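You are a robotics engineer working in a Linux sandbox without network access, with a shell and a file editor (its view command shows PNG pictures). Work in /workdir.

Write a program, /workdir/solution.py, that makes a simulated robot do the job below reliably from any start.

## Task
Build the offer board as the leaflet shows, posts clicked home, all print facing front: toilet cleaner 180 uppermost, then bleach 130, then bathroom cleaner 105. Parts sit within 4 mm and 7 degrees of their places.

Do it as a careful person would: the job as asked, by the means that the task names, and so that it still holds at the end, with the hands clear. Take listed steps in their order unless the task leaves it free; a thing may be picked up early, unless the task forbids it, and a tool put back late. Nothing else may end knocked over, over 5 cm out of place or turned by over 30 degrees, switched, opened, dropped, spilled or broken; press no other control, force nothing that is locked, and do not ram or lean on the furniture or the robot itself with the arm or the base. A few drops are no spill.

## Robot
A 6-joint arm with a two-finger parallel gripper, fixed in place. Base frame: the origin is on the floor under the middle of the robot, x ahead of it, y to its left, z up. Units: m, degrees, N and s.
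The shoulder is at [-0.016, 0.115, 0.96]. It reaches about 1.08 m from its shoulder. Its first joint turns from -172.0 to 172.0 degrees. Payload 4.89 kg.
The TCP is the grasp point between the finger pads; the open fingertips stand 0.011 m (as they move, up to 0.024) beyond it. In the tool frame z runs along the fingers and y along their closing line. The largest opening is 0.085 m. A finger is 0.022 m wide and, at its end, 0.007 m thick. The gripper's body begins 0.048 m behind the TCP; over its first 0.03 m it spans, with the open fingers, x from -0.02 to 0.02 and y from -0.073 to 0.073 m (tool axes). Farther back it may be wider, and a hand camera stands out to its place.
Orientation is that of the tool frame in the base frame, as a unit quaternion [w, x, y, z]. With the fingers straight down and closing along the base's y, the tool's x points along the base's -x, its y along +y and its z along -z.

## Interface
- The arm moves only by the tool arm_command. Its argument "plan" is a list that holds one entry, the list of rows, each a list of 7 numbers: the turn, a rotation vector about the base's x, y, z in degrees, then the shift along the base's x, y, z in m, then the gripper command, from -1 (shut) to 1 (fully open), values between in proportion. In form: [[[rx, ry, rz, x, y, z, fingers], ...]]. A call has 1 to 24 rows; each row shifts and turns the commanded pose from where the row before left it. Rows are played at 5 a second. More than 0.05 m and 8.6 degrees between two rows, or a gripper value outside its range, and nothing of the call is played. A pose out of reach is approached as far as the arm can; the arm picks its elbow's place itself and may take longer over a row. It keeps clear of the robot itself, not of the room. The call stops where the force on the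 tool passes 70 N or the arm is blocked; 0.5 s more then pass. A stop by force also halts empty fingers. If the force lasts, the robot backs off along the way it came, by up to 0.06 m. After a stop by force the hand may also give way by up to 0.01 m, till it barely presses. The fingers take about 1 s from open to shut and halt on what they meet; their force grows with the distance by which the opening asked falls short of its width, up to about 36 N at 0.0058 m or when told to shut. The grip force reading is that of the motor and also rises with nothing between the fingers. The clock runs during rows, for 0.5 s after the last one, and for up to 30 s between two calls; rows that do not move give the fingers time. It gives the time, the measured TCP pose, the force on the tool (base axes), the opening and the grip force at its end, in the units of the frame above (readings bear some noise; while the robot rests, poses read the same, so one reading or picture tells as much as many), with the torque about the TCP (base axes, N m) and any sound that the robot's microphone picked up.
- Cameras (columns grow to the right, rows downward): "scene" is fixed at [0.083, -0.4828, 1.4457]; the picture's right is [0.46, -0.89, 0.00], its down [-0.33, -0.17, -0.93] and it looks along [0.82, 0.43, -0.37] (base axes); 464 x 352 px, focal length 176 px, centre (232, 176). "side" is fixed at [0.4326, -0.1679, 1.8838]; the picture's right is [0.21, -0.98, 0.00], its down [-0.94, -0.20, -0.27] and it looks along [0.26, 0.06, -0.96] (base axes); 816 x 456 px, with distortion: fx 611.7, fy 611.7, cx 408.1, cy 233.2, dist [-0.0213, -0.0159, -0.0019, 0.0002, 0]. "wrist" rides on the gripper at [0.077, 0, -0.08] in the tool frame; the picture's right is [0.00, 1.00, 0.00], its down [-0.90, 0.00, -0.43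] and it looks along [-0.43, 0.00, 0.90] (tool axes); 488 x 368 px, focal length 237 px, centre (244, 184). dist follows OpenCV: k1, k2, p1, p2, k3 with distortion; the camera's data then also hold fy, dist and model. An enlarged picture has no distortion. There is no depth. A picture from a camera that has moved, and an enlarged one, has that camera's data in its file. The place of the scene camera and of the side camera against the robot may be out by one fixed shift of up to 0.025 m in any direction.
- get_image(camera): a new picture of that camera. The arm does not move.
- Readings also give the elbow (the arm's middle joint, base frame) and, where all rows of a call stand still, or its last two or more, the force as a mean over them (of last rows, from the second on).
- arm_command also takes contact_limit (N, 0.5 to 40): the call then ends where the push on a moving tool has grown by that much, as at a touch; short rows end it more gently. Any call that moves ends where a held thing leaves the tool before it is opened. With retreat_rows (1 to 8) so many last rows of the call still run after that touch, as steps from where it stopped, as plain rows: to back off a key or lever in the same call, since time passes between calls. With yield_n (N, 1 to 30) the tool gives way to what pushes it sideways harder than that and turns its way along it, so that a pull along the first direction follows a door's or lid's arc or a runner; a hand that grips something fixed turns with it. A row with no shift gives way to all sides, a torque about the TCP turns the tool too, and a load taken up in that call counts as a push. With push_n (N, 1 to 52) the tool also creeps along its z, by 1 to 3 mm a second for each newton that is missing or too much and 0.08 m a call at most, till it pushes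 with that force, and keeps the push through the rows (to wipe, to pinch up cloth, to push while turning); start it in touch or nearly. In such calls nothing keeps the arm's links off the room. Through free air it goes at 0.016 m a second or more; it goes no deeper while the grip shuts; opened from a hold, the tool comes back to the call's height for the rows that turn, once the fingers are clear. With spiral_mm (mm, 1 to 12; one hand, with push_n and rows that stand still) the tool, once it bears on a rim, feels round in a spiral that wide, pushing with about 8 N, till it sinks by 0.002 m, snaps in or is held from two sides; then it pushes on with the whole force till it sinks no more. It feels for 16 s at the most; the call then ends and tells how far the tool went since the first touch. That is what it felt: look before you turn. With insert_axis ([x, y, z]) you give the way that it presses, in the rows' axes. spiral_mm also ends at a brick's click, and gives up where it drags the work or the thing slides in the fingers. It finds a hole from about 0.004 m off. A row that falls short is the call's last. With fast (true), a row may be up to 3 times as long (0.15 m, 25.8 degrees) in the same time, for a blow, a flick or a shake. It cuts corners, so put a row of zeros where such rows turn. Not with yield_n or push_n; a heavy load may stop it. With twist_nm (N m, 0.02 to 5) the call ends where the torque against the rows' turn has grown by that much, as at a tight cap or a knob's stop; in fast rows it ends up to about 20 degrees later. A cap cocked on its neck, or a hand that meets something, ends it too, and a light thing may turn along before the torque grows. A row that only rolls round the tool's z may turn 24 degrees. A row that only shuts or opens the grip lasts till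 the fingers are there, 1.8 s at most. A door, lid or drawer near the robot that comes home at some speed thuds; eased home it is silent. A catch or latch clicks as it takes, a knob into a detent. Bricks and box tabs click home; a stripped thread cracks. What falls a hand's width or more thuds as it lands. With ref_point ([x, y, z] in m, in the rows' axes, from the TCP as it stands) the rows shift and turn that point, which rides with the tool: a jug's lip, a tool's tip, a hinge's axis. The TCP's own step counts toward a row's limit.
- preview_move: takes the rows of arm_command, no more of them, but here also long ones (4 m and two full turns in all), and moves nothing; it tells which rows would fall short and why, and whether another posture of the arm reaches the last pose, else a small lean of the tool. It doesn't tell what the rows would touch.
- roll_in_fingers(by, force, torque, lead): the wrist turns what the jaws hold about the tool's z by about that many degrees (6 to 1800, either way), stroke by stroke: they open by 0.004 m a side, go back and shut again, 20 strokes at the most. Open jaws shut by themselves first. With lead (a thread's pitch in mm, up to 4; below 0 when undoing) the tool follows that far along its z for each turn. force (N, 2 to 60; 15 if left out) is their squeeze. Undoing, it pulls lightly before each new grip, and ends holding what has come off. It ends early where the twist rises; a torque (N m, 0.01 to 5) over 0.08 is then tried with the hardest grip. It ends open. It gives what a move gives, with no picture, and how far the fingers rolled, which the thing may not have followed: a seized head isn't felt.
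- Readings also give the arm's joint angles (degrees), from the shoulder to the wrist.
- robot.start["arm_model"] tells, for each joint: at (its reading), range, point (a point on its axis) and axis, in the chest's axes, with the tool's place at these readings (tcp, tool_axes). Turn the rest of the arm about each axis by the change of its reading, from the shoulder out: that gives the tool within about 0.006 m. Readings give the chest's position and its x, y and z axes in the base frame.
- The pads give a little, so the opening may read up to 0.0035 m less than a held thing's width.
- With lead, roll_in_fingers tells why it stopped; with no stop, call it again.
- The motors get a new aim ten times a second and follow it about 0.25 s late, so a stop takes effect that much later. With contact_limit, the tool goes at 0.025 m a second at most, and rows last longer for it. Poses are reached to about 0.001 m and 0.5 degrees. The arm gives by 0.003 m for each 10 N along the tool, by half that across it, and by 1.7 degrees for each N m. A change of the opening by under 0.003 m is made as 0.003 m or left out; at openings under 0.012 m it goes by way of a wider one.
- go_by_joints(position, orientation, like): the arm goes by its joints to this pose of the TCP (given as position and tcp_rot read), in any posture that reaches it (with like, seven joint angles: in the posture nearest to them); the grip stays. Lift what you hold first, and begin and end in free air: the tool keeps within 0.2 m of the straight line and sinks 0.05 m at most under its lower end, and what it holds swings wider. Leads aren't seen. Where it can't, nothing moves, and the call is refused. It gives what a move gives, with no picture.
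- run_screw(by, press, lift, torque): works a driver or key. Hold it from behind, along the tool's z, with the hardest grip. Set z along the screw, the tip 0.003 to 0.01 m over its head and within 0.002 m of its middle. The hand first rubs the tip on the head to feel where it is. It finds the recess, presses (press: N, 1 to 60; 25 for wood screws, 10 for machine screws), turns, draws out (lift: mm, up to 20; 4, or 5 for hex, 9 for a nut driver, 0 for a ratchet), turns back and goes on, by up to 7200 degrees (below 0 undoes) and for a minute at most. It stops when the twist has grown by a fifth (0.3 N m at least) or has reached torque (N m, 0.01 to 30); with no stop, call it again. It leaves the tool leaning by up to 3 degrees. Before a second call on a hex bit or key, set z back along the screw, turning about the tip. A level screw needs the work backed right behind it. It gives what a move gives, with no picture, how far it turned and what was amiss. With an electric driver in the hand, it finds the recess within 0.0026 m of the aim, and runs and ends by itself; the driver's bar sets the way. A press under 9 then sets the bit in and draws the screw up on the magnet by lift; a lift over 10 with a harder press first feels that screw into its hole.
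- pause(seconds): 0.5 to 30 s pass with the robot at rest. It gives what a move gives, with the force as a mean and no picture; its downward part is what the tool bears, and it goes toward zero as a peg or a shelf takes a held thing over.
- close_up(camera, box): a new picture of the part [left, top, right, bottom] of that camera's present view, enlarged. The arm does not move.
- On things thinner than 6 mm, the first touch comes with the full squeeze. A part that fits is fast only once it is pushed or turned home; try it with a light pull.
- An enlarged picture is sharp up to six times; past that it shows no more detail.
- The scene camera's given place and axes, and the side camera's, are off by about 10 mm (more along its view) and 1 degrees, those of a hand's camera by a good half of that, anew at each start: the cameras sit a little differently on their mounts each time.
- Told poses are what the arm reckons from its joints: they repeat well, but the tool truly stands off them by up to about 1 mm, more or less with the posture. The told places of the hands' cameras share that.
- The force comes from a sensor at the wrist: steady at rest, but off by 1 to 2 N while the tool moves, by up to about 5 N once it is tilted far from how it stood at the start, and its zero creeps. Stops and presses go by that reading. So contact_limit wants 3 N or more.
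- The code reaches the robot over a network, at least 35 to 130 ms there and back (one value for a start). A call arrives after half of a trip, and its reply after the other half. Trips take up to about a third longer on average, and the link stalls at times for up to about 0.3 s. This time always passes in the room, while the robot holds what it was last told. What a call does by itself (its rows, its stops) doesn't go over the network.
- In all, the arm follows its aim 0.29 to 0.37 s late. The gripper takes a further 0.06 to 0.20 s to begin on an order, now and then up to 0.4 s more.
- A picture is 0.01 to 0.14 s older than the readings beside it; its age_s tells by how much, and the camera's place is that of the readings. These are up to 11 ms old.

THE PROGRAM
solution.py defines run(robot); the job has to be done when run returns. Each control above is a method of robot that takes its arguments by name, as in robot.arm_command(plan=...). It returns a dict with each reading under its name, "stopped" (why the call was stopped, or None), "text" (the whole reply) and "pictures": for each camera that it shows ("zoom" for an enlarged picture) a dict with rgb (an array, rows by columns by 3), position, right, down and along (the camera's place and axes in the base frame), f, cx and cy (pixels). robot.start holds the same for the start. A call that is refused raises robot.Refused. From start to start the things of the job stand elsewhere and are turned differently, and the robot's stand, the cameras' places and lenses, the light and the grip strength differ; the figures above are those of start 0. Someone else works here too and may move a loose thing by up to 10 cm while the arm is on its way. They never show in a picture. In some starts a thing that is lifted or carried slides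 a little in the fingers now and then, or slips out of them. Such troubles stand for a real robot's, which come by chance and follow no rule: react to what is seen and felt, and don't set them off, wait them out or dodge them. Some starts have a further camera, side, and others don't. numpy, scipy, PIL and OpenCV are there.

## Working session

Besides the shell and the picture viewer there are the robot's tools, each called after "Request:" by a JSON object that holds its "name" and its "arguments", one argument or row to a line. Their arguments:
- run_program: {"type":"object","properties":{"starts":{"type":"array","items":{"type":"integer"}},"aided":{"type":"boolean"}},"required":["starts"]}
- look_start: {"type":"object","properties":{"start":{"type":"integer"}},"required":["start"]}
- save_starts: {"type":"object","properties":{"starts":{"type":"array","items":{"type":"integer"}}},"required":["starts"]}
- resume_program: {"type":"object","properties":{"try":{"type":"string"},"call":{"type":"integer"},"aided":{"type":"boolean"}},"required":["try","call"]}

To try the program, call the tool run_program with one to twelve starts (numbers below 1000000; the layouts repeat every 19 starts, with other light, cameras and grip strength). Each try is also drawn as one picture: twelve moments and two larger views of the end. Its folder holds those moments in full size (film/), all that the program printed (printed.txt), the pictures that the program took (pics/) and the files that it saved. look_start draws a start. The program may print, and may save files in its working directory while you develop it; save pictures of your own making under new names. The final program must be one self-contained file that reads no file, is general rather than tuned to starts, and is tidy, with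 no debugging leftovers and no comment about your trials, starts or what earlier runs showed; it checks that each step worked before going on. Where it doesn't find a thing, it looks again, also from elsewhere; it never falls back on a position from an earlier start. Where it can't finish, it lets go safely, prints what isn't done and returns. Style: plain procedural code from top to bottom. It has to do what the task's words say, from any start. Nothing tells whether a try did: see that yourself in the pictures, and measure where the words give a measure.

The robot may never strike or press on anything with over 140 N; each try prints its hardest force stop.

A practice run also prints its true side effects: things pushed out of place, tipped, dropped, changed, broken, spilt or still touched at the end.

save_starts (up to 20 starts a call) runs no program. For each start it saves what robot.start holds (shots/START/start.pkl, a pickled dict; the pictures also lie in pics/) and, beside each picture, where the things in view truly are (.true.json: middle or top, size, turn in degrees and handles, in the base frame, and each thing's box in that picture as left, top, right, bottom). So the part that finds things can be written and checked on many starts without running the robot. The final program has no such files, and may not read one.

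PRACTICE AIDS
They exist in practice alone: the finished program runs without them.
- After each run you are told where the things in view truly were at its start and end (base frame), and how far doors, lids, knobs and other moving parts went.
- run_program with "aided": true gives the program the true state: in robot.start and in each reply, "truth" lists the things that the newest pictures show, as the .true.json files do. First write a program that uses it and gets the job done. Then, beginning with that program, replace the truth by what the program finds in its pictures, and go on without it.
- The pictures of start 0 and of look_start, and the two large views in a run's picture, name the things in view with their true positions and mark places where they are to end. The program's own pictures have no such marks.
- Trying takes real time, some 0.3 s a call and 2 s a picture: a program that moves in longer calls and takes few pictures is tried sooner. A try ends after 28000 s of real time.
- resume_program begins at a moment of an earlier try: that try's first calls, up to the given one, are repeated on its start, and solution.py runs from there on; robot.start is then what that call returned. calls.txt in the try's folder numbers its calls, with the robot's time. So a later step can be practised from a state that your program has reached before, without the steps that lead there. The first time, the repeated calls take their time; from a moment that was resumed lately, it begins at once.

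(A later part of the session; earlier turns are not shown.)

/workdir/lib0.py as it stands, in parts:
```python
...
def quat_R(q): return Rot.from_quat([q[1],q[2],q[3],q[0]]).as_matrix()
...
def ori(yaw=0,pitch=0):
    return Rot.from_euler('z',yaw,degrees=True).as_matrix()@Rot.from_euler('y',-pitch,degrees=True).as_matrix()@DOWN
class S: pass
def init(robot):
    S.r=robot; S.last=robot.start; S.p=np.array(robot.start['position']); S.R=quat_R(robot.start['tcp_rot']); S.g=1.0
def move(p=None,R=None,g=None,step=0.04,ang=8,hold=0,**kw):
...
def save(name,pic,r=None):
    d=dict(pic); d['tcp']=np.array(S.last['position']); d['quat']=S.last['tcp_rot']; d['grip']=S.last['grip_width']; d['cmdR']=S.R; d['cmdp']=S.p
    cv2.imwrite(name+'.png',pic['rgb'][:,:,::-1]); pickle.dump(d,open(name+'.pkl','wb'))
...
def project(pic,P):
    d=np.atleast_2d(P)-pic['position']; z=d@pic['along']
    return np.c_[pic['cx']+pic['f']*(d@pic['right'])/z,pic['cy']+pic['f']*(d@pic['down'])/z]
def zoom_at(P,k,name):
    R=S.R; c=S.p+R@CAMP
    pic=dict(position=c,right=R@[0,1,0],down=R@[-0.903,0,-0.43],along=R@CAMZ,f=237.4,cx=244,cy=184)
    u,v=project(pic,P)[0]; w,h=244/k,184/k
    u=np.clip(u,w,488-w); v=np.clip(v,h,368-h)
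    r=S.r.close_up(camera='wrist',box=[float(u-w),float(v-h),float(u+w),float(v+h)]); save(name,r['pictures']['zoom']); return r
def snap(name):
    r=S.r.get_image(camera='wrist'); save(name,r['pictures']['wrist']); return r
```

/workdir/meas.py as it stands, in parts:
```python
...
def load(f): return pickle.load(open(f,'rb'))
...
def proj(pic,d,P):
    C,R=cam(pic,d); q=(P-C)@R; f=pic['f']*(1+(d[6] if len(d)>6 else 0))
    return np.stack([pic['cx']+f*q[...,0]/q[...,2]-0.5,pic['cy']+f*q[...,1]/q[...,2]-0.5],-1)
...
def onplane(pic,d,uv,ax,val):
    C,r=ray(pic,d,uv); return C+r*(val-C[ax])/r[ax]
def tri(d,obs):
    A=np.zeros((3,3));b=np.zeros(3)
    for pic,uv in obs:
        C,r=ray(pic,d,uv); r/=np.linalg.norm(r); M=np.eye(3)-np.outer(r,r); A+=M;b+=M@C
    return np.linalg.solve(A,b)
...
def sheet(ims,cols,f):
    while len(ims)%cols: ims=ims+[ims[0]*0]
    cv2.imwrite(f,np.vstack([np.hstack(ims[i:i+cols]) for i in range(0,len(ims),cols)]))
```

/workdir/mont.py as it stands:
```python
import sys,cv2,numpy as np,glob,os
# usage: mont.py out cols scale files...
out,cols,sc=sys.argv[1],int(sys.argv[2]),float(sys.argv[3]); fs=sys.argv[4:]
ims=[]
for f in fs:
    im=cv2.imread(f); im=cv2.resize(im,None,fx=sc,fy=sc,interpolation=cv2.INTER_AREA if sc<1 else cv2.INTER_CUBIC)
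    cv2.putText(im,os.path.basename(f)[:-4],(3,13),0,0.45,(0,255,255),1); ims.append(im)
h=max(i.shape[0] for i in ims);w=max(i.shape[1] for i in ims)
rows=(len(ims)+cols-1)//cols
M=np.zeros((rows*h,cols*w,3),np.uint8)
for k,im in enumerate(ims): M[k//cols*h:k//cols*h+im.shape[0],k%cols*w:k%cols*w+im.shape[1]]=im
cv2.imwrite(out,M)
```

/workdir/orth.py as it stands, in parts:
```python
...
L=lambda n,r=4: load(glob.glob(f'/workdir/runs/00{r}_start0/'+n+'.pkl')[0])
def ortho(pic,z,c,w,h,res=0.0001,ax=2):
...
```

View /workdir/view/a.png

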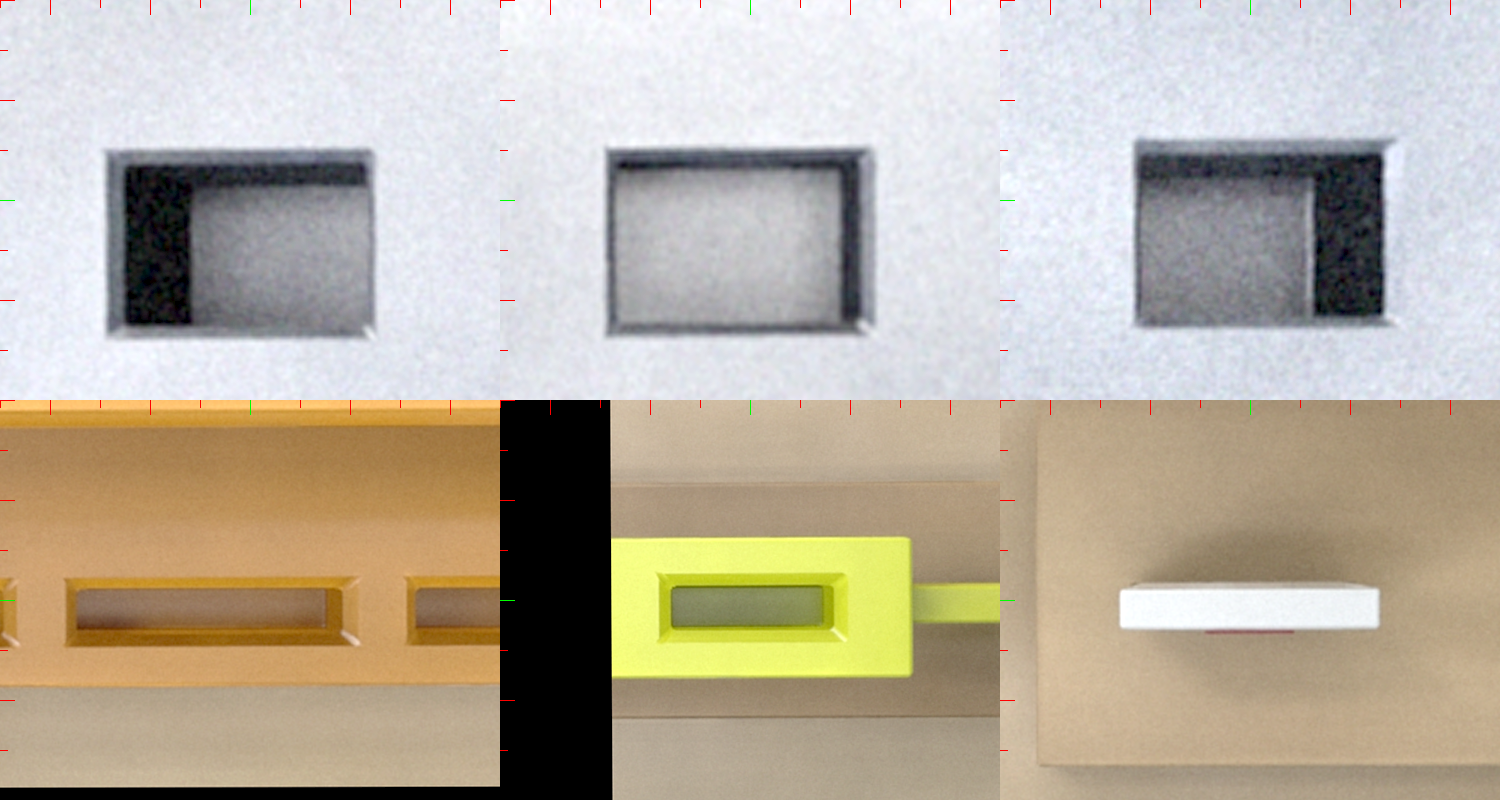

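```bash
cd /workdir; cat > /tmp/c.py <<'E'
import sys; sys.path.insert(0,'/workdir')
from orth import *
def pl(n,r,uv,ax,v): print(n,uv,onplane(L(n,r),d,uv,ax,v).round(4))
print('panel ledge')
print(tri(d,[(L('o1_z0',5),(178,109)),(L('o0_z0',5),(171,94))]).round(4), tri(d,[(L('o1_z0',5),(178,109)),(L('o2_z0',5),(305,133))]).round(4))
print(tri(d,[(L('o1_z1',5),(292,108)),(L('o0_z1',5),(303,95))]).round(4))
print('plate top front', tri(d,[(L('o1_z0',5),(45,201)),(L('o0_z0',5),(112,234))]).round(4), tri(d,[(L('o1_z1',5),(422,200)),(L('o0_z1',5),(360,236))]).round(4))
print('slots')
for uv in [(202,121),(299,122),(314,121),(412,121),(427,121),(202,144)]: pl('o1_z0',5,uv,2,0.759)
pl('o1_z1',5,(27,121),2,0.759)
print('rack corner', tri(d,[(L('t2_z0',6),(353,46)),(L('t1_z0',6),(139,10))]).round(4))
print('star stand', tri(d,[(L('s2_z0',6),(157,119)),(L('s0_z0',6),(179,90))]).round(4),tri(d,[(L('s2_z0',6),(312,119)),(L('s0_z0',6),(296,90))]).round(4)); pl('s2_z0',6,(157,193),2,0.759)
print('post stand', tri(d,[(L('p1_z2',6),(335,40)),(L('p2_z2',6),(234,-2))]).round(4)); pl('p1_z2',6,(320,200),2,0.764);pl('p1_z2',6,(335,40),2,0.764);pl('p1_z2',6,(333,29),2,0.749)
print('header stand'); pl('h0_z1',6,(191,59),2,0.759); pl('h0_z1',6,(215,182),2,0.759); pl('h0_z2',6,(278,57),2,0.759);pl('h0_z1',6,(213,48),2,0.749)
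print('header plate top'); pl('h0_z1',6,(159,160),0,0.840); pl('h0_z2',6,(305,160),0,0.840)
print('boss'); pl('h0_z0',6,(88,76),0,0.835);pl('h0_z0',6,(352,76),0,0.835);pl('h0_z0',6,(100,41),0,0.835)
print('tray'); pl('h0_z2',6,(256,259),2,0.749); pl('o0_full',5,(405,43),2,0.749);pl('t1_z0',6,(76,2),2,0.749); pl('b3_full',4,(300,338),2,0.749)
print('table front'); pl('o1_full',5,(200,24),2,0.74)
im=[ortho(L('s0_z0',6),0.610,(0.79,-0.102),0.08,0.08,0.00016,ax=0),ortho(L('p1_z0',6),0.9655,(0.822,-0.327),0.03,0.03,0.00006),ortho(L('p2_z0',6),0.9655,(0.822,-0.327),0.03,0.03,0.00006)]
im=[cv2.resize(i,(500,500)) for i in im]
sheet(im,3,'/workdir/view/a.png')
E
python3 /tmp/c.py; python3 - <<'E'
import json,glob
for s in range(19):
    for t in json.load(open(f'/workdir/shots/{s}/pics/000_side.true.json'))['things']:
        if 'header' in t['name'] and (t['tilt'] or t['yaw']!=-90): print(s,t)
E
```

```text
panel ledge
[0.6568 0.0913 0.7589] [0.6566 0.0909 0.7583]
[0.656  0.2747 0.7584]
plate top front [0.683  0.076  0.7981] [0.6821 0.2904 0.7977]
slots
o1_z0 (202, 121) [0.6604 0.0985 0.759 ]
o1_z0 (299, 122) [0.6606 0.1277 0.759 ]
o1_z0 (314, 121) [0.6603 0.1322 0.759 ]
o1_z0 (412, 121) [0.6602 0.1617 0.759 ]
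o1_z0 (427, 121) [0.6602 0.1662 0.759 ]
o1_z0 (202, 144) [0.6673 0.0984 0.759 ]
o1_z1 (27, 121) [0.6601 0.1956 0.759 ]
rack corner [ 0.5764 -0.2622  0.7581]
star stand [ 0.5997 -0.1267  0.7567] [ 0.5993 -0.077   0.7566]
s2_z0 (157, 193) [ 0.6233 -0.1265  0.759 ]
post stand [ 0.7938 -0.3021  0.7823]
p1_z2 (320, 200) [ 0.8457 -0.2974  0.764 ]
p1_z2 (335, 40) [ 0.7956 -0.2979  0.764 ]
p1_z2 (333, 29) [ 0.7957 -0.2962  0.749 ]
header stand
h0_z1 (191, 59) [0.8266 0.0686 0.759 ]
h0_z1 (215, 182) [0.8558 0.0685 0.759 ]
h0_z2 (278, 57) [0.8255 0.297  0.759 ]
h0_z1 (213, 48) [0.8264 0.0685 0.749 ]
header plate top
h0_z1 (159, 160) [0.84   0.0751 0.7882]
h0_z2 (305, 160) [0.84   0.292  0.7857]
boss
h0_z0 (88, 76) [0.835  0.1669 0.8006]
h0_z0 (352, 76) [0.835  0.1991 0.8002]
h0_z0 (100, 41) [0.835  0.1669 0.7868]
tray
h0_z2 (256, 259) [0.8791 0.3067 0.749 ]
o0_full (405, 43) [0.5592 0.3039 0.749 ]
t1_z0 (76, 2) [ 0.5616 -0.263   0.749 ]
b3_full (300, 338) [ 0.8773 -0.5046  0.749 ]
table front
o1_full (200, 24) [0.5242 0.1429 0.74  ]
15 {'name': 'yellow header panel', 'centre': [0.71, 0.184, 0.759], 'size': [0.215, 0.014, 0.053], 'yaw': 89.0, 'tilt': 97, 'foot_top_z': [0.749, 0.769], 'box': [282, 72, 354, 127]}
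```

View /workdir/view/a.png

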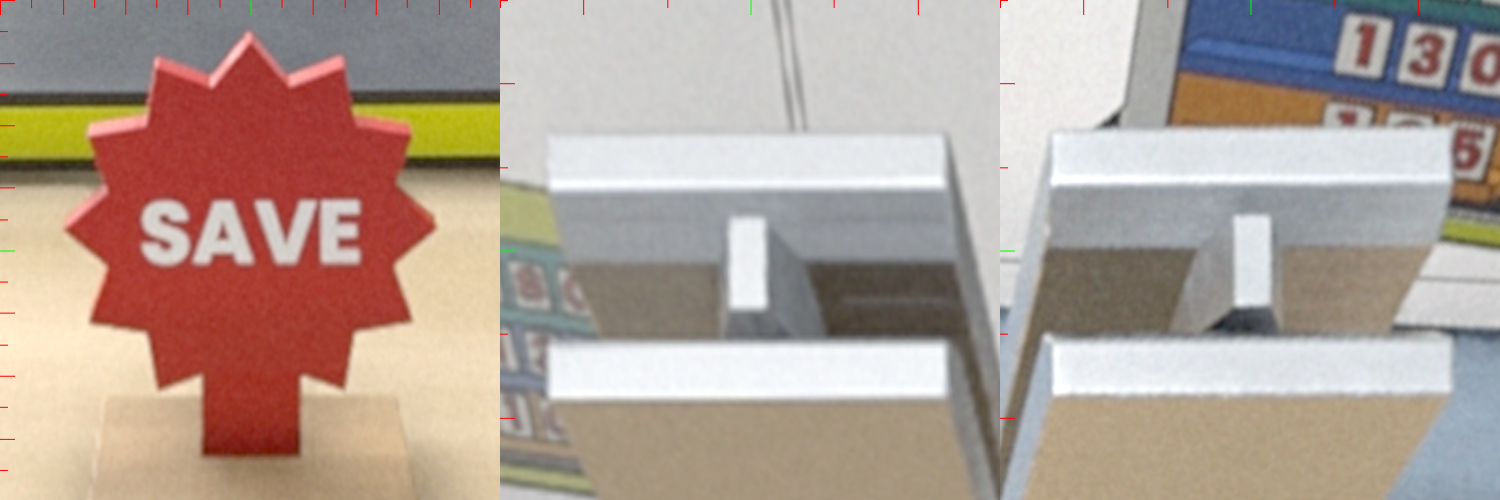

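View /workdir/shots/15/pics/000_side.png

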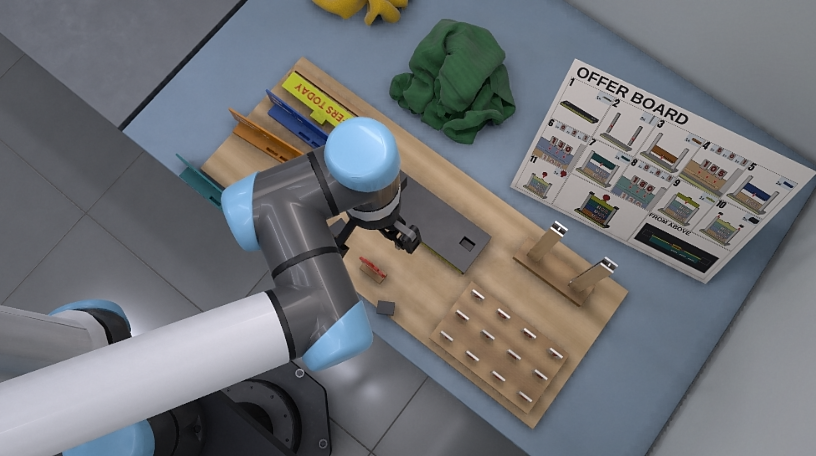

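```bash
cd /workdir; cat lib0.py > solution.py; cat >> solution.py <<'E'
def side(name,P,k):
    pic=S.r.start['pictures']['side']; u,v=project(pic,P)[0]; w,h=408/k,228/k
    r=S.r.close_up(camera='side',box=[float(u-w),float(v-h),float(u+w),float(v+h)]); save(name,r['pictures']['zoom'])
def run(robot):
    init(robot)
    R=ori(0,75)
    r=move([0.7,-0.12,1.2],R,hold=3); print(r['joint angles'],r['position'],r['tcp_rot'])
    for g in (1,0,-0.7,-1):
        move(g=g,hold=3); side(f'a{g}',S.p-0.09*S.R[:,2],2.6)
    R2=R@Rot.from_euler('z',90,degrees=True).as_matrix()
    r=move(R=R2,hold=3); print(r['joint angles'],r['position'],r['tcp_rot']); side('b',S.p-0.09*S.R[:,2],2.6)
    r=move(R=R2@Rot.from_euler('z',60,degrees=True).as_matrix(),hold=3); print(r['joint angles'],r['position'],r['tcp_rot']); side('c',S.p-0.09*S.R[:,2],2.6)
    r=move([0.6,-0.1,1.0],ori(-90,0),hold=3); print(r['joint angles'],r['position'],r['tcp_rot'])
    r=move([0.6,-0.1,1.0],ori(-60,40),hold=3); print(r['joint angles'],r['position'],r['tcp_rot'])
    r=move([0.6,-0.3,1.0],ori(0,-25),hold=3); print(r['joint angles'],r['position'],r['tcp_rot'])
    r=move([0.6,-0.1,0.98],ori(0,-25),hold=3)
    for g in (1,0,-0.6,-1):
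        move(g=g,hold=3); snap(f'f{g}')
        for sgn in (1,-1):
            zoom_at(S.p+S.R@[0,sgn*(g+1)*0.0425/2,0.005],4,f'f{g}_{sgn}')
E
```

```text
(no output)
```

Request:
{"name": "run_program", "arguments": {
  "starts": [0]
}}

```text
start 0: the program ran to its end; ended at 42 s after 33 calls; force stops 0; side effects: none; picture: runs/007_start0/film.png
truly, at the start (base frame, m): orange offer panel middle [0.672, 0.183, 0.774], turned -90.0 degrees; figure one tile middle [0.645, -0.345, 0.771], turned -90.0 degrees; figure zero tile middle [0.693, -0.403, 0.771], turned -90.0 degrees; figure five tile middle [0.597, -0.461, 0.771], turned -90.0 degrees; blue offer panel middle [0.75, 0.183, 0.774], turned -90.0 degrees; figure one tile middle [0.597, -0.287, 0.771], turned -90.0 degrees; figure three tile middle [0.645, -0.461, 0.771], turned -90.0 degrees; figure zero tile middle [0.693, -0.345, 0.771], turned -90.0 degrees; teal offer panel middle [0.596, 0.237, 0.774], turned -106.0 degrees; figure one tile middle [0.693, -0.461, 0.771], turned -90.0 degrees; figure eight tile middle [0.597, -0.403, 0.771], turned -90.0 degrees; figure zero tile middle [0.645, -0.287, 0.771], turned -90.0 degrees; yellow header panel middle [0.842, 0.183, 0.777], turned -90.0 degrees; post cap middle [0.85, 0.029, 0.757], turned -41.0 degrees; post cap middle [0.733, -0.365, 0.757], turned -144.0 degrees; red star middle [0.612, -0.102, 0.788], turned -90.0 degrees
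truly, at the end (base frame, m): orange offer panel middle [0.672, 0.183, 0.774], turned -90.0 degrees; figure one tile middle [0.645, -0.345, 0.771], turned -90.0 degrees; figure zero tile middle [0.693, -0.403, 0.771], turned -90.0 degrees; figure five tile middle [0.597, -0.461, 0.771], turned -90.0 degrees; blue offer panel middle [0.75, 0.183, 0.774], turned -90.0 degrees; figure one tile middle [0.597, -0.287, 0.771], turned -90.0 degrees; figure three tile middle [0.645, -0.461, 0.771], turned -90.0 degrees; figure zero tile middle [0.693, -0.345, 0.771], turned -90.0 degrees; teal offer panel middle [0.596, 0.237, 0.774], turned -106.0 degrees; figure one tile middle [0.693, -0.461, 0.771], turned -90.0 degrees; figure eight tile middle [0.597, -0.403, 0.771], turned -90.0 degrees; figure zero tile middle [0.645, -0.287, 0.771], turned -90.0 degrees; yellow header panel middle [0.842, 0.183, 0.777], turned -90.0 degrees; post cap middle [0.85, 0.029, 0.757], turned -41.0 degrees; post cap middle [0.733, -0.365, 0.757], turned -144.0 degrees; red star middle [0.612, -0.102, 0.788], turned -90.0 degrees
[-35.0, 5.8, 0.0, 117.6, 195.4, 56.4, -10.2] [0.6991, -0.1207, 1.1997] [0.61, 0.001, 0.793, 0.0]
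[-35.1, 5.7, 0.0, 117.6, 195.0, 56.2, 79.3] [0.699, -0.1206, 1.1997] [0.431, 0.559, 0.564, 0.429]
[-35.0, 5.7, 0.0, 117.6, 195.3, 56.5, 139.8] [0.699, -0.1207, 1.1998] [0.158, 0.767, 0.204, 0.588]
[-24.5, 8.9, 0.0, 101.7, 110.5, 90.2, 65.4] [0.5995, -0.0997, 1.0002] [0.001, 0.706, 0.708, -0.002]
[-12.4, 7.0, 0.0, 122.1, 158.7, 118.5, 39.7] [0.5993, -0.1001, 0.9993] [0.297, 0.469, 0.814, -0.173]
[-36.0, 30.6, 0.0, 69.9, 79.9, 104.4, -33.5] [0.5993, -0.3003, 0.9996] [-0.216, -0.002, 0.976, 0.001]
```

```bash
cd /workdir; cat > /tmp/c.py <<'E'
import sys; sys.path.insert(0,'/workdir')
from meas import *
from lib0 import quat_R
ims=[]
for n,ax in [('a1',1),('a-1',1),('a0',1),('b',0)]:
    pic=load(f'/workdir/runs/007_start0/{n}.pkl'); R=quat_R(pic['quat']); res=0.0004
    u,v=np.meshgrid(np.arange(850),np.arange(600))
    P=pic['tcp']+(0.06-u*res)[...,None]*R[:,2]+(0.12-v*res)[...,None]*R[:,ax]
    uv=proj(pic,np.zeros(6),P).astype(np.float32)
    im=cv2.remap(pic['rgb'][:,:,::-1],uv[...,0],uv[...,1],cv2.INTER_CUBIC); im=(255*(im/255.)**0.6).astype(np.uint8).copy()
    for k in range(0,850,50): cv2.line(im,(k,0),(k,600),(0,255,0) if k==150 else (0,160,255),1)
    for k in range(0,600,50): cv2.line(im,(0,k),(850,k),(0,255,0) if k==300 else (0,160,255),1)
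    ims.append(im)
sheet(ims,2,'/workdir/view/a.png')
E
python3 /tmp/c.py; cd runs/007_start0;  python3 ../../mont.py ../../view/b.png 4 1 f*_*.png
```

```text
(no output)
```

View /workdir/view/a.png

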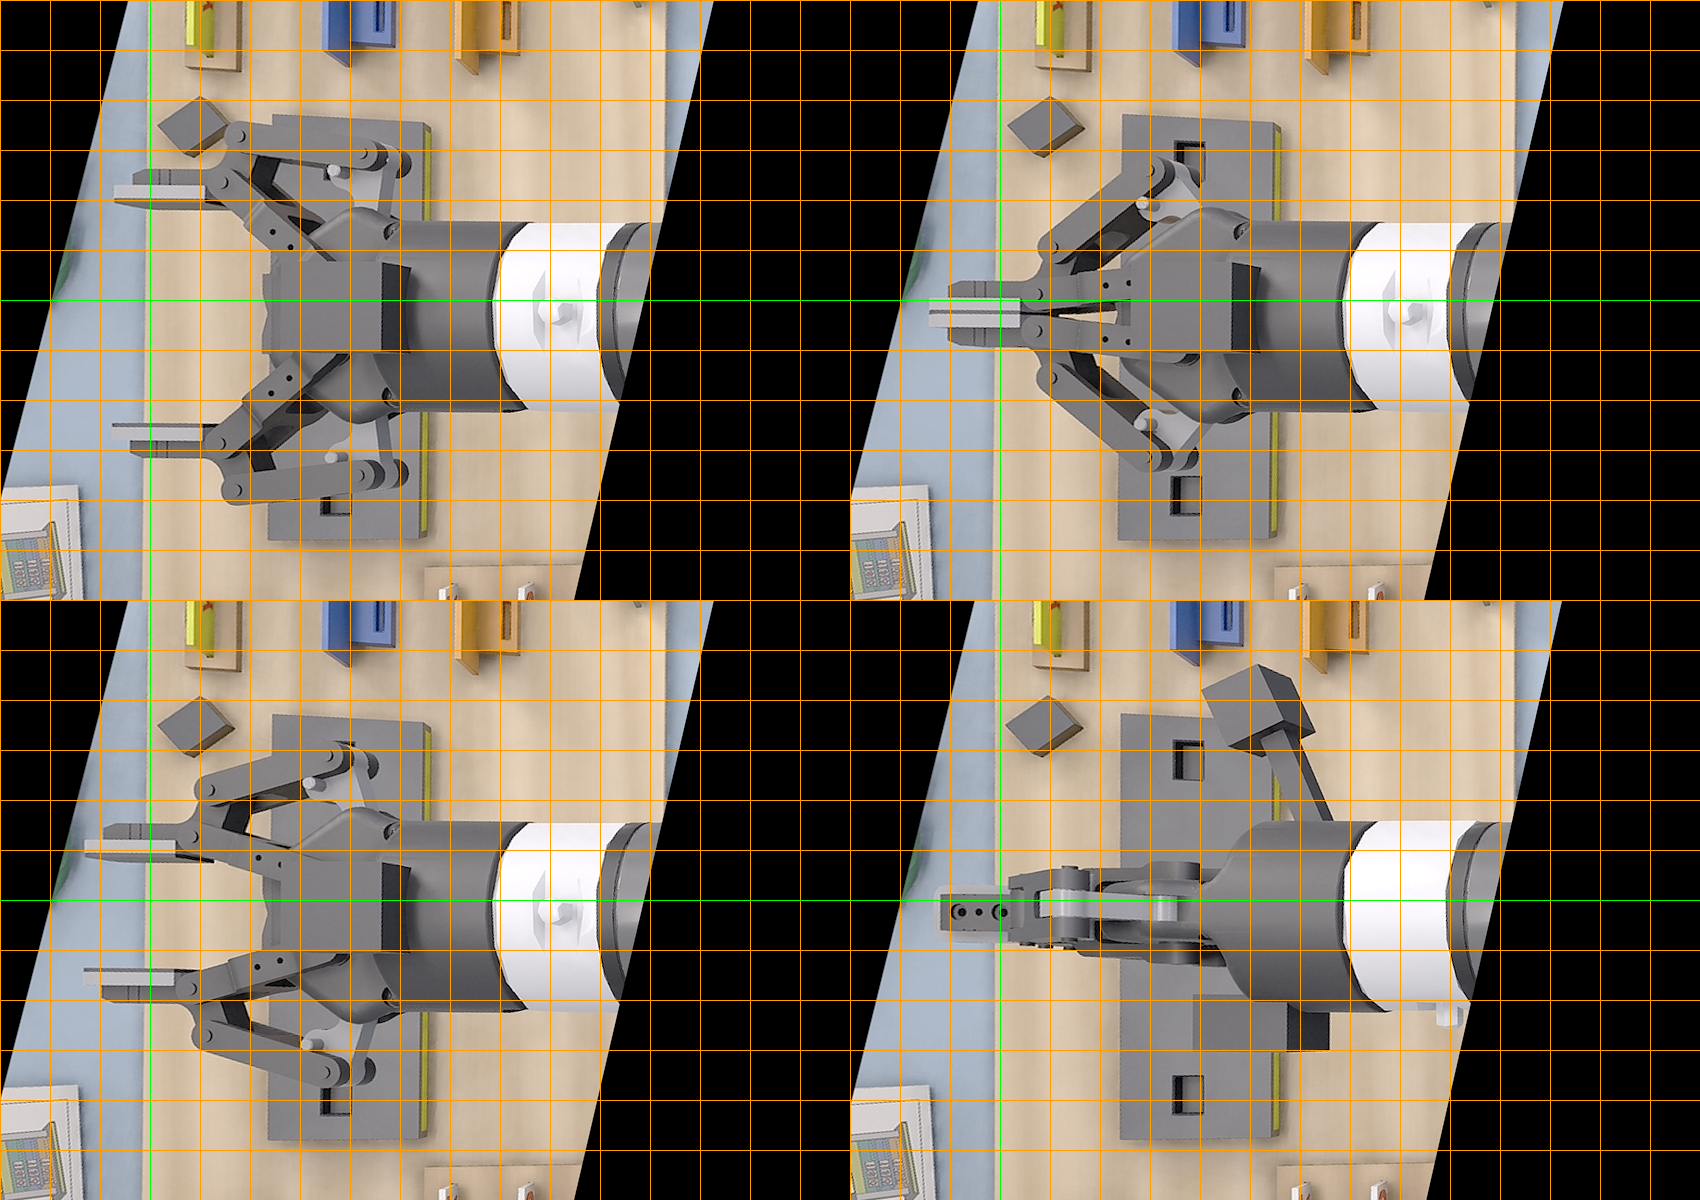

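View /workdir/view/b.png

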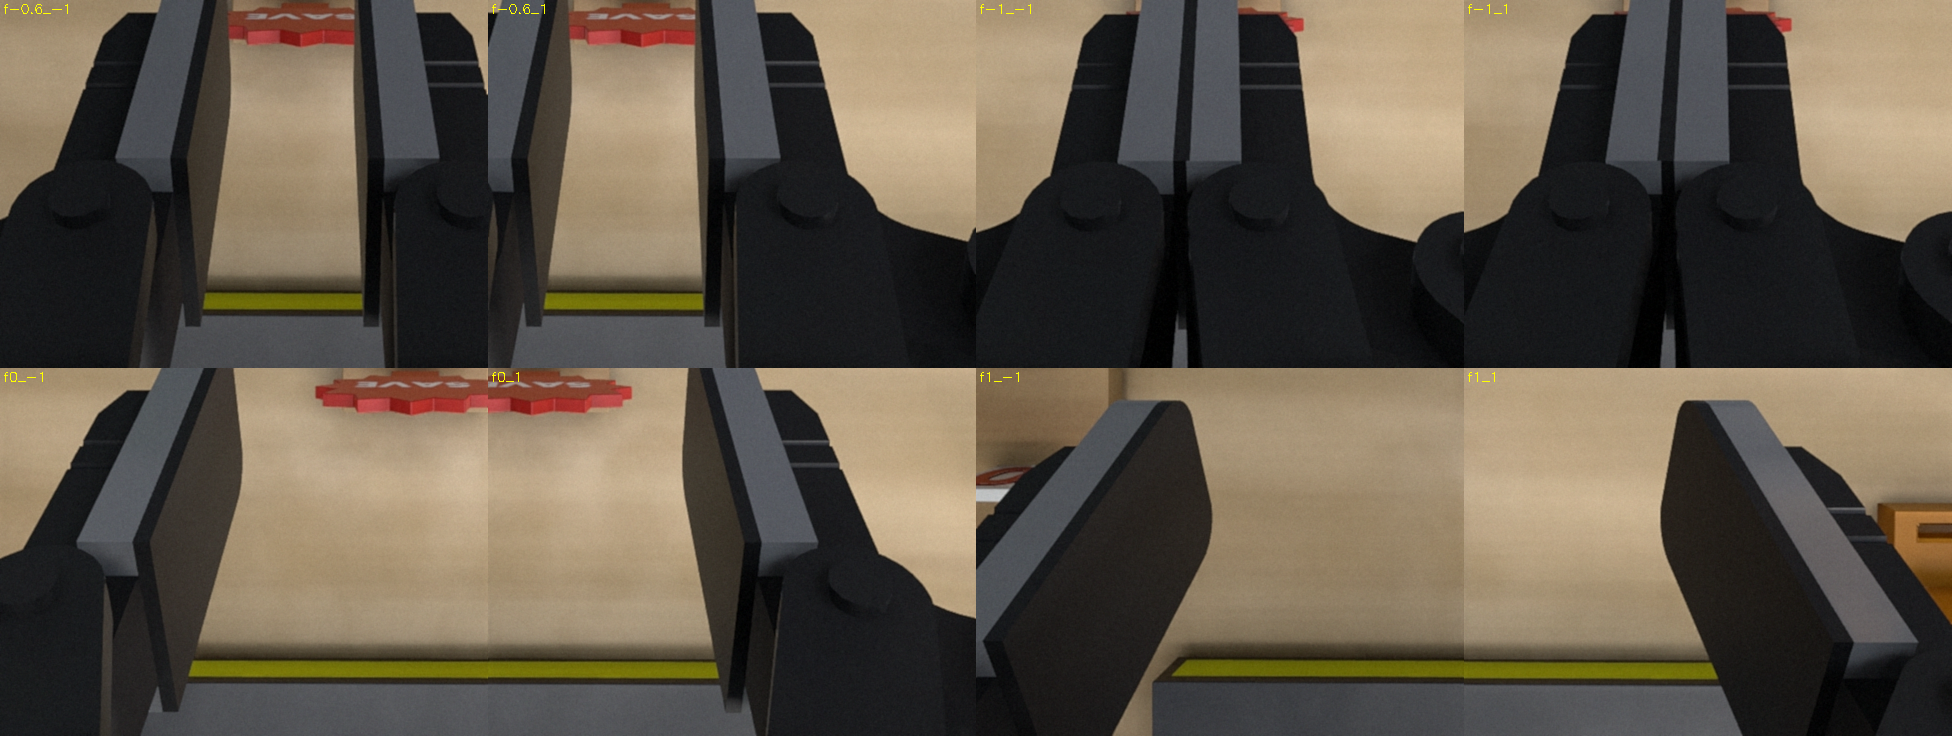

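```bash
cd /workdir; df -h . | tail -1; mkdir -p src; cat > src/10_head.py <<'E'
"""Builds the offer board of the leaflet: posts, three priced panels, header, caps and star.

Every part is found and measured with the wrist camera, by fitting its known shape to the
pictures. Poses are 4 x 4 matrices. A part's own axes are those it has in the finished board
(x to the back, y to the left, z up), with the origin in the middle of its lower edge.
"""
from types import SimpleNamespace

import cv2
import numpy as np
from scipy.ndimage import gaussian_filter1d, map_coordinates
from scipy.optimize import least_squares
from scipy.spatial.transform import Rotation

job = SimpleNamespace()


class Setback(Exception):
    """A step did not work; the text says why."""


# ---------------------------------------------------------------- poses and boxes

def shift(x=0.0, y=0.0, z=0.0):
    pose = np.eye(4)
    pose[:3, 3] = x, y, z
    return pose


def turn(x=0.0, y=0.0, z=0.0):
    """The pose of a rotation vector in degrees."""
    pose = np.eye(4)
    pose[:3, :3] = Rotation.from_rotvec([x, y, z], degrees=True).as_matrix()
    return pose


def inverse(pose):
    return np.linalg.inv(pose)


def apply(pose, points):
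    return np.asarray(points) @ pose[:3, :3].T + pose[:3, 3]


def turn_between(a, b):
    """The rotation vector (degrees, base axes) that takes pose a to pose b."""
    return Rotation.from_matrix(b[:3, :3] @ a[:3, :3].T).as_rotvec(degrees=True)


def distance(a, b):
    return float(np.linalg.norm(a[:3, 3] - b[:3, 3]))


def angle(a, b):
    return float(np.linalg.norm(turn_between(a, b)))


def nudged(pose, step):
    """The pose moved in its own axes by three shifts (m) and three turns (rad)."""
    return pose @ shift(*step[:3]) @ turn(*np.degrees(step[3:]))


def box(x0, x1, y0, y1, z0, z1):
    """A set of one box. Each box is a 3 x 5 array: its axes, its middle, its half sizes."""
    low, high = np.array([x0, y0, z0]), np.array([x1, y1, z1])
    return np.c_[np.eye(3), (low + high) / 2, np.abs(high - low) / 2][None]


def joined(*sets):
    return np.concatenate([np.zeros((0, 3, 5)), *sets])


def placed(pose, boxes):
    boxes = boxes.copy()
    boxes[:, :, :4] = pose[:3, :3] @ boxes[:, :, :4]
    boxes[:, :, 3] += pose[:3, 3]
    return boxes


def corners(boxes):
    signs = np.array([[x, y, z] for x in (-1, 1) for y in (-1, 1) for z in (-1, 1)])
    return np.einsum("nij,nkj->nki", boxes[:, :, :3], signs * boxes[:, None, :, 4]) + boxes[:, None, :, 3]


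def gap(first, second, limit=0.03):
    """The least distance between two sets of boxes, up to the limit; below 0 they overlap."""
    reach = [np.einsum("nij,nj->ni", np.abs(s[:, :, :3]), s[:, :, 4]) for s in (first, second)]
    apart = np.abs(first[:, None, :, 3] - second[None, :, :, 3]) - reach[0][:, None] - reach[1][None]
    i, j = np.nonzero(apart.max(2) < limit)
    if not len(i):
        return limit
    a, b = first[i], second[j]
    axes_a, axes_b = a[:, :, :3].transpose(0, 2, 1), b[:, :, :3].transpose(0, 2, 1)
    crossed = np.cross(axes_a[:, :, None], axes_b[:, None]).reshape(-1, 9, 3)
    crossed /= np.maximum(np.linalg.norm(crossed, axis=2, keepdims=True), 1e-6)
    axes = np.concatenate([axes_a, axes_b, crossed], 1)
    free = np.abs(axes @ (a[:, :, 3:4] - b[:, :, 3:4]))
    for s in (a, b):
        free -= np.abs(axes @ s[:, :, :3]) @ s[:, :, 4:]
    free[np.linalg.norm(axes, axis=2) < 0.5] = -1.0
    return min(limit, float(free.max(1).min()))


def hidden(eye, points, boxes):
    """Which of the points some box hides from the eye."""
    start = np.einsum("nij,ni->nj", boxes[:, :, :3], eye - boxes[:, :, 3])[:, None]
    way = (points - eye) @ boxes[:, :, :3]
    way[np.abs(way) < 1e-9] = 1e-9
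    half = np.maximum(boxes[:, None, :, 4] - 0.0002, 0)
    a, b = (-half - start) / way, (half - start) / way
    enter, leave = np.minimum(a, b).max(2), np.maximum(a, b).min(2)
    return ((enter < leave) & (enter < 1) & (leave > 0)).any(0)


E
cat > src/30_arm.py <<'E'
# ---------------------------------------------------------------- the arm and the hand

SHOULDER = np.array([0.06, 0.0, 0.96])
UPPER_ARM, FOREARM, WRIST_SIDE, WRIST_LINK, WRIST_TO_TCP = 0.425, 0.392, 0.134, 0.1, 0.242
JOINT_LOW = np.radians([-100, -45, 10, -20, 25, -170])
JOINT_HIGH = np.radians([100, 100, 155, 225, 155, 170])
FULL_OPENING = 0.085
UP = np.array([0.0, 0.0, 1.0])
DOWNWARD = turn(y=180)


def joints_for(tool):
    """The joint angles (rad, elbow up) that give this tool pose, or None if it is out of reach."""
    wrist = tool[:3, 3] - WRIST_TO_TCP * tool[:3, 2] - SHOULDER
    radius = np.hypot(wrist[0], wrist[1])
    if radius < 0.2:
        return None
    pan = np.arctan2(wrist[1], wrist[0]) - np.arcsin(WRIST_SIDE / radius)
    ahead, left = np.array([np.cos(pan), np.sin(pan), 0]), np.array([-np.sin(pan), np.cos(pan), 0])
    forward, sideways, upward = tool[:3, 2] @ ahead, tool[:3, 2] @ left, tool[2, 2]
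    slope = np.arctan2(-forward, -upward)
    link = np.cos(slope) * ahead - np.sin(slope) * UP
    out, high = (wrist - WRIST_LINK * link) @ ahead, (wrist - WRIST_LINK * link)[2]
    bend = (out ** 2 + high ** 2 - UPPER_ARM ** 2 - FOREARM ** 2) / (2 * UPPER_ARM * FOREARM)
    if abs(bend) > 1:
        return None
    elbow = np.arccos(bend)
    lift = np.arctan2(out, high) - np.arctan2(FOREARM * np.sin(elbow), UPPER_ARM + FOREARM * bend)
    roll = np.arctan2(tool[:3, 1] @ link, -tool[:3, 0] @ link)
    joints = np.array([pan, lift, elbow, lift + elbow - slope, np.arccos(sideways), roll])
    return joints if np.all(joints > JOINT_LOW) and np.all(joints < JOINT_HIGH) else None


def arm_frames(joints):
    """Frames at the elbow, at the forearm's end and at the wrist's middle, and the tool's pose."""
    pan, lift, elbow, wrist, swing, roll = np.degrees(joints)
    at_elbow = shift(*SHOULDER) @ turn(z=pan) @ turn(y=lift) @ shift(z=UPPER_ARM) @ turn(y=elbow)
    at_end = at_elbow @ shift(z=FOREARM) @ turn(y=-wrist)
    at_wrist = at_end @ shift(WRIST_LINK, WRIST_SIDE) @ turn(x=90 - swing)
    return at_elbow, at_end, at_wrist, at_wrist @ shift(z=-WRIST_TO_TCP) @ DOWNWARD @ turn(z=roll)


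def fingertip(opening):
    """How far the fingertips stand beyond the TCP."""
    return np.sqrt(0.057 ** 2 - (opening / 2 - 0.0057) ** 2) - 0.033


def hand_boxes(opening):
    """Fingers, linkage, body and camera of the hand in the tool frame; the two pads come first."""
    half, tip = opening / 2, fingertip(opening)
    links = [(0.011, 0.007, 0.038, 0.0), (0.008, 0.0132, 0.04, 0.007), (0.017, 0.017, 0.056, 0.036),
             (0.012, 0.032, 0.056, 0.040)]
    fingers = [box(-x, x, side * half, side * (half + y), tip - back, tip - front)
               for x, y, back, front in links for side in (-1, 1)]
    wide = 0.052 + half * 0.52
    return joined(*fingers, box(-0.02, 0.02, -wide, wide, -0.06, tip - 0.056),
                  box(-0.02, 0.02, -0.069, 0.069, -0.108, -0.052),
                  box(-0.04, 0.04, -0.021, 0.021, -0.2, -0.088), box(-0.021, 0.021, -0.04, 0.04, -0.2, -0.088),
                  box(-0.032, 0.032, -0.032, 0.032, -0.2, -0.088), box(-0.048, 0, -0.01, 0.01, -0.19, -0.17),
                  box(0.062, 0.103, -0.019, 0.019, -0.128, -0.081), box(0.03, 0.07, -0.01, 0.01, -0.142, -0.11))


FOREARM_BOX = box(-0.04, 0.04, -0.033, 0.047, 0.0, FOREARM)
WRIST_BOXES = box(-0.042, 0.042, -0.055, 0.18, -0.042, 0.042), box(-0.11, 0.042, -0.042, 0.042, -0.06, 0.06)


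def robot_boxes(tool, hand):
    """The boxes of the hand and of the outer arm at a tool pose, or None if it is out of reach."""
    joints = joints_for(tool)
    if joints is None:
        return None
    at_elbow, at_end, at_wrist, _ = arm_frames(joints)
    return joined(placed(tool, hand), placed(at_elbow, FOREARM_BOX), placed(at_end, WRIST_BOXES[0]),
                  placed(at_wrist, WRIST_BOXES[1]))


def clearance(tools, hand, obstacles):
    """The least gap between the robot and the obstacles over these tool poses; -1 if out of reach."""
    sets = [robot_boxes(tool, hand) for tool in tools]
    return -1.0 if any(s is None for s in sets) else gap(joined(*sets), obstacles)


# ---------------------------------------------------------------- moving

def note(reply):
    """Keeps the readings of a reply."""
    w, x, y, z = reply["tcp_rot"]
    job.tool = shift(*reply["position"])
    job.tool[:3, :3] = Rotation.from_quat([x, y, z, w]).as_matrix()
    job.force = np.array(reply.get("mean force", reply["force"]))
    job.opening = reply["grip_width"]
    job.reply = reply


def play(tools, rest=0, **options):
    """Moves the commanded pose through these tool poses, a row each. False if it was stopped."""
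    fingers = float(np.clip(2 * job.asked_opening / FULL_OPENING - 1, -1, 1))
    tools = [job.aim, *tools]
    tools += [tools[-1]] * rest
    for first in range(0, len(tools) - 1, 24):
        batch = tools[first:first + 25]
        rows = [[*turn_between(a, b).tolist(), *(b[:3, 3] - a[:3, 3]).tolist(), fingers]
                for a, b in zip(batch, batch[1:])]
        reply = job.robot.arm_command(plan=[rows], **options)
        note(reply)
        if reply["stopped"] or "out of reach" in reply["text"]:
            job.aim = job.tool
            return False
        job.aim = batch[-1]
    return True


def line(a, b, step=0.02):
    """Tool poses on the straight way from a (left out) to b."""
    count = int(np.ceil(max(distance(a, b) / step, angle(a, b) / min(7.0, step * 500), 1) - 1e-6))
    rotation, poses = turn_between(a, b), []
    for share in np.arange(1, count + 1) / count:
        pose = turn(*rotation * share) @ a
        pose[:3, 3] = a[:3, 3] + share * (b[:3, 3] - a[:3, 3])
        poses.append(pose)
    return poses


def swing(a, b):
    """Tool poses from a (left out) to b with the joints turning evenly, starting and ending gently."""
    start, end = joints_for(a), joints_for(b)
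    if start is None or end is None:
        return None
    count = int(max(distance(a, b) / 0.03, angle(a, b) / 5.5)) + 2
    while True:
        shares = np.linspace(0, 1, count + 1)[1:]
        shares -= 0.6 * np.sin(2 * np.pi * shares) / (2 * np.pi)
        poses = [arm_frames(start + share * (end - start))[3] for share in shares]
        if all(distance(p, q) < 0.048 and angle(p, q) < 8.4 for p, q in zip([a] + poses, poses)):
            return poses
        count += 1 + count // 8


def set_fingers(opening):
    job.asked_opening = opening
    play([], rest=2)


E
cat > /tmp/k.py <<'E'
exec(open('/workdir/src/10_head.py').read()+open('/workdir/src/30_arm.py').read())
for j,p,q in [([-35.0,5.8,117.6,195.4,56.4,-10.2],[0.6991,-0.1207,1.1997],[0.61,0.001,0.793,0.0]),([-35.0, 5.7, 117.6, 195.3, 56.5, 139.8],[0.699, -0.1207, 1.1998],[0.158, 0.767, 0.204, 0.588]),([-12.4, 7.0, 122.1, 158.7, 118.5, 39.7],[0.5993, -0.1001, 0.9993],[0.297, 0.469, 0.814, -0.173]),([-36.0, 30.6, 69.9, 79.9, 104.4, -33.5],[0.5993, -0.3003, 0.9996],[-0.216, -0.002, 0.976, 0.001])]:
    note(dict(tcp_rot=q,position=p,force=[0,0,0],grip_width=0))
    J=joints_for(job.tool); T=arm_frames(np.radians(j))[3]; T2=arm_frames(J)[3]
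    print(np.degrees(J).round(1),j,distance(T,job.tool),angle(T,job.tool),distance(T2,job.tool),angle(T2,job.tool))
E
python3 /tmp/k.py
```

```text
/dev/vda        252G  1.6G   80G   2% /
[-35.    5.8 117.6 195.5  56.4 -10.1] [-35.0, 5.8, 117.6, 195.4, 56.4, -10.2] 0.0002752673736810519 0.09728064466279654 2.2247786310271853e-16 2.049716280650174e-14
[-35.    5.7 117.6 195.2  56.5 139.8] [-35.0, 5.7, 117.6, 195.3, 56.5, 139.8] 0.0006320507380231335 0.12448287372795531 4.710277376051325e-16 2.506289686331777e-14
[-12.4   7.  122.1 158.7 118.5  39.8] [-12.4, 7.0, 122.1, 158.7, 118.5, 39.7] 0.0005727100004585542 0.11519819913390782 3.521787733787174e-16 9.98647674538069e-15
[-36.   30.6  69.9  79.8 104.3 -33.6] [-36.0, 30.6, 69.9, 79.9, 104.4, -33.5] 0.0003097941668414609 0.17198194087760255 1.1102230246251565e-16 3.100751794351527e-14
```

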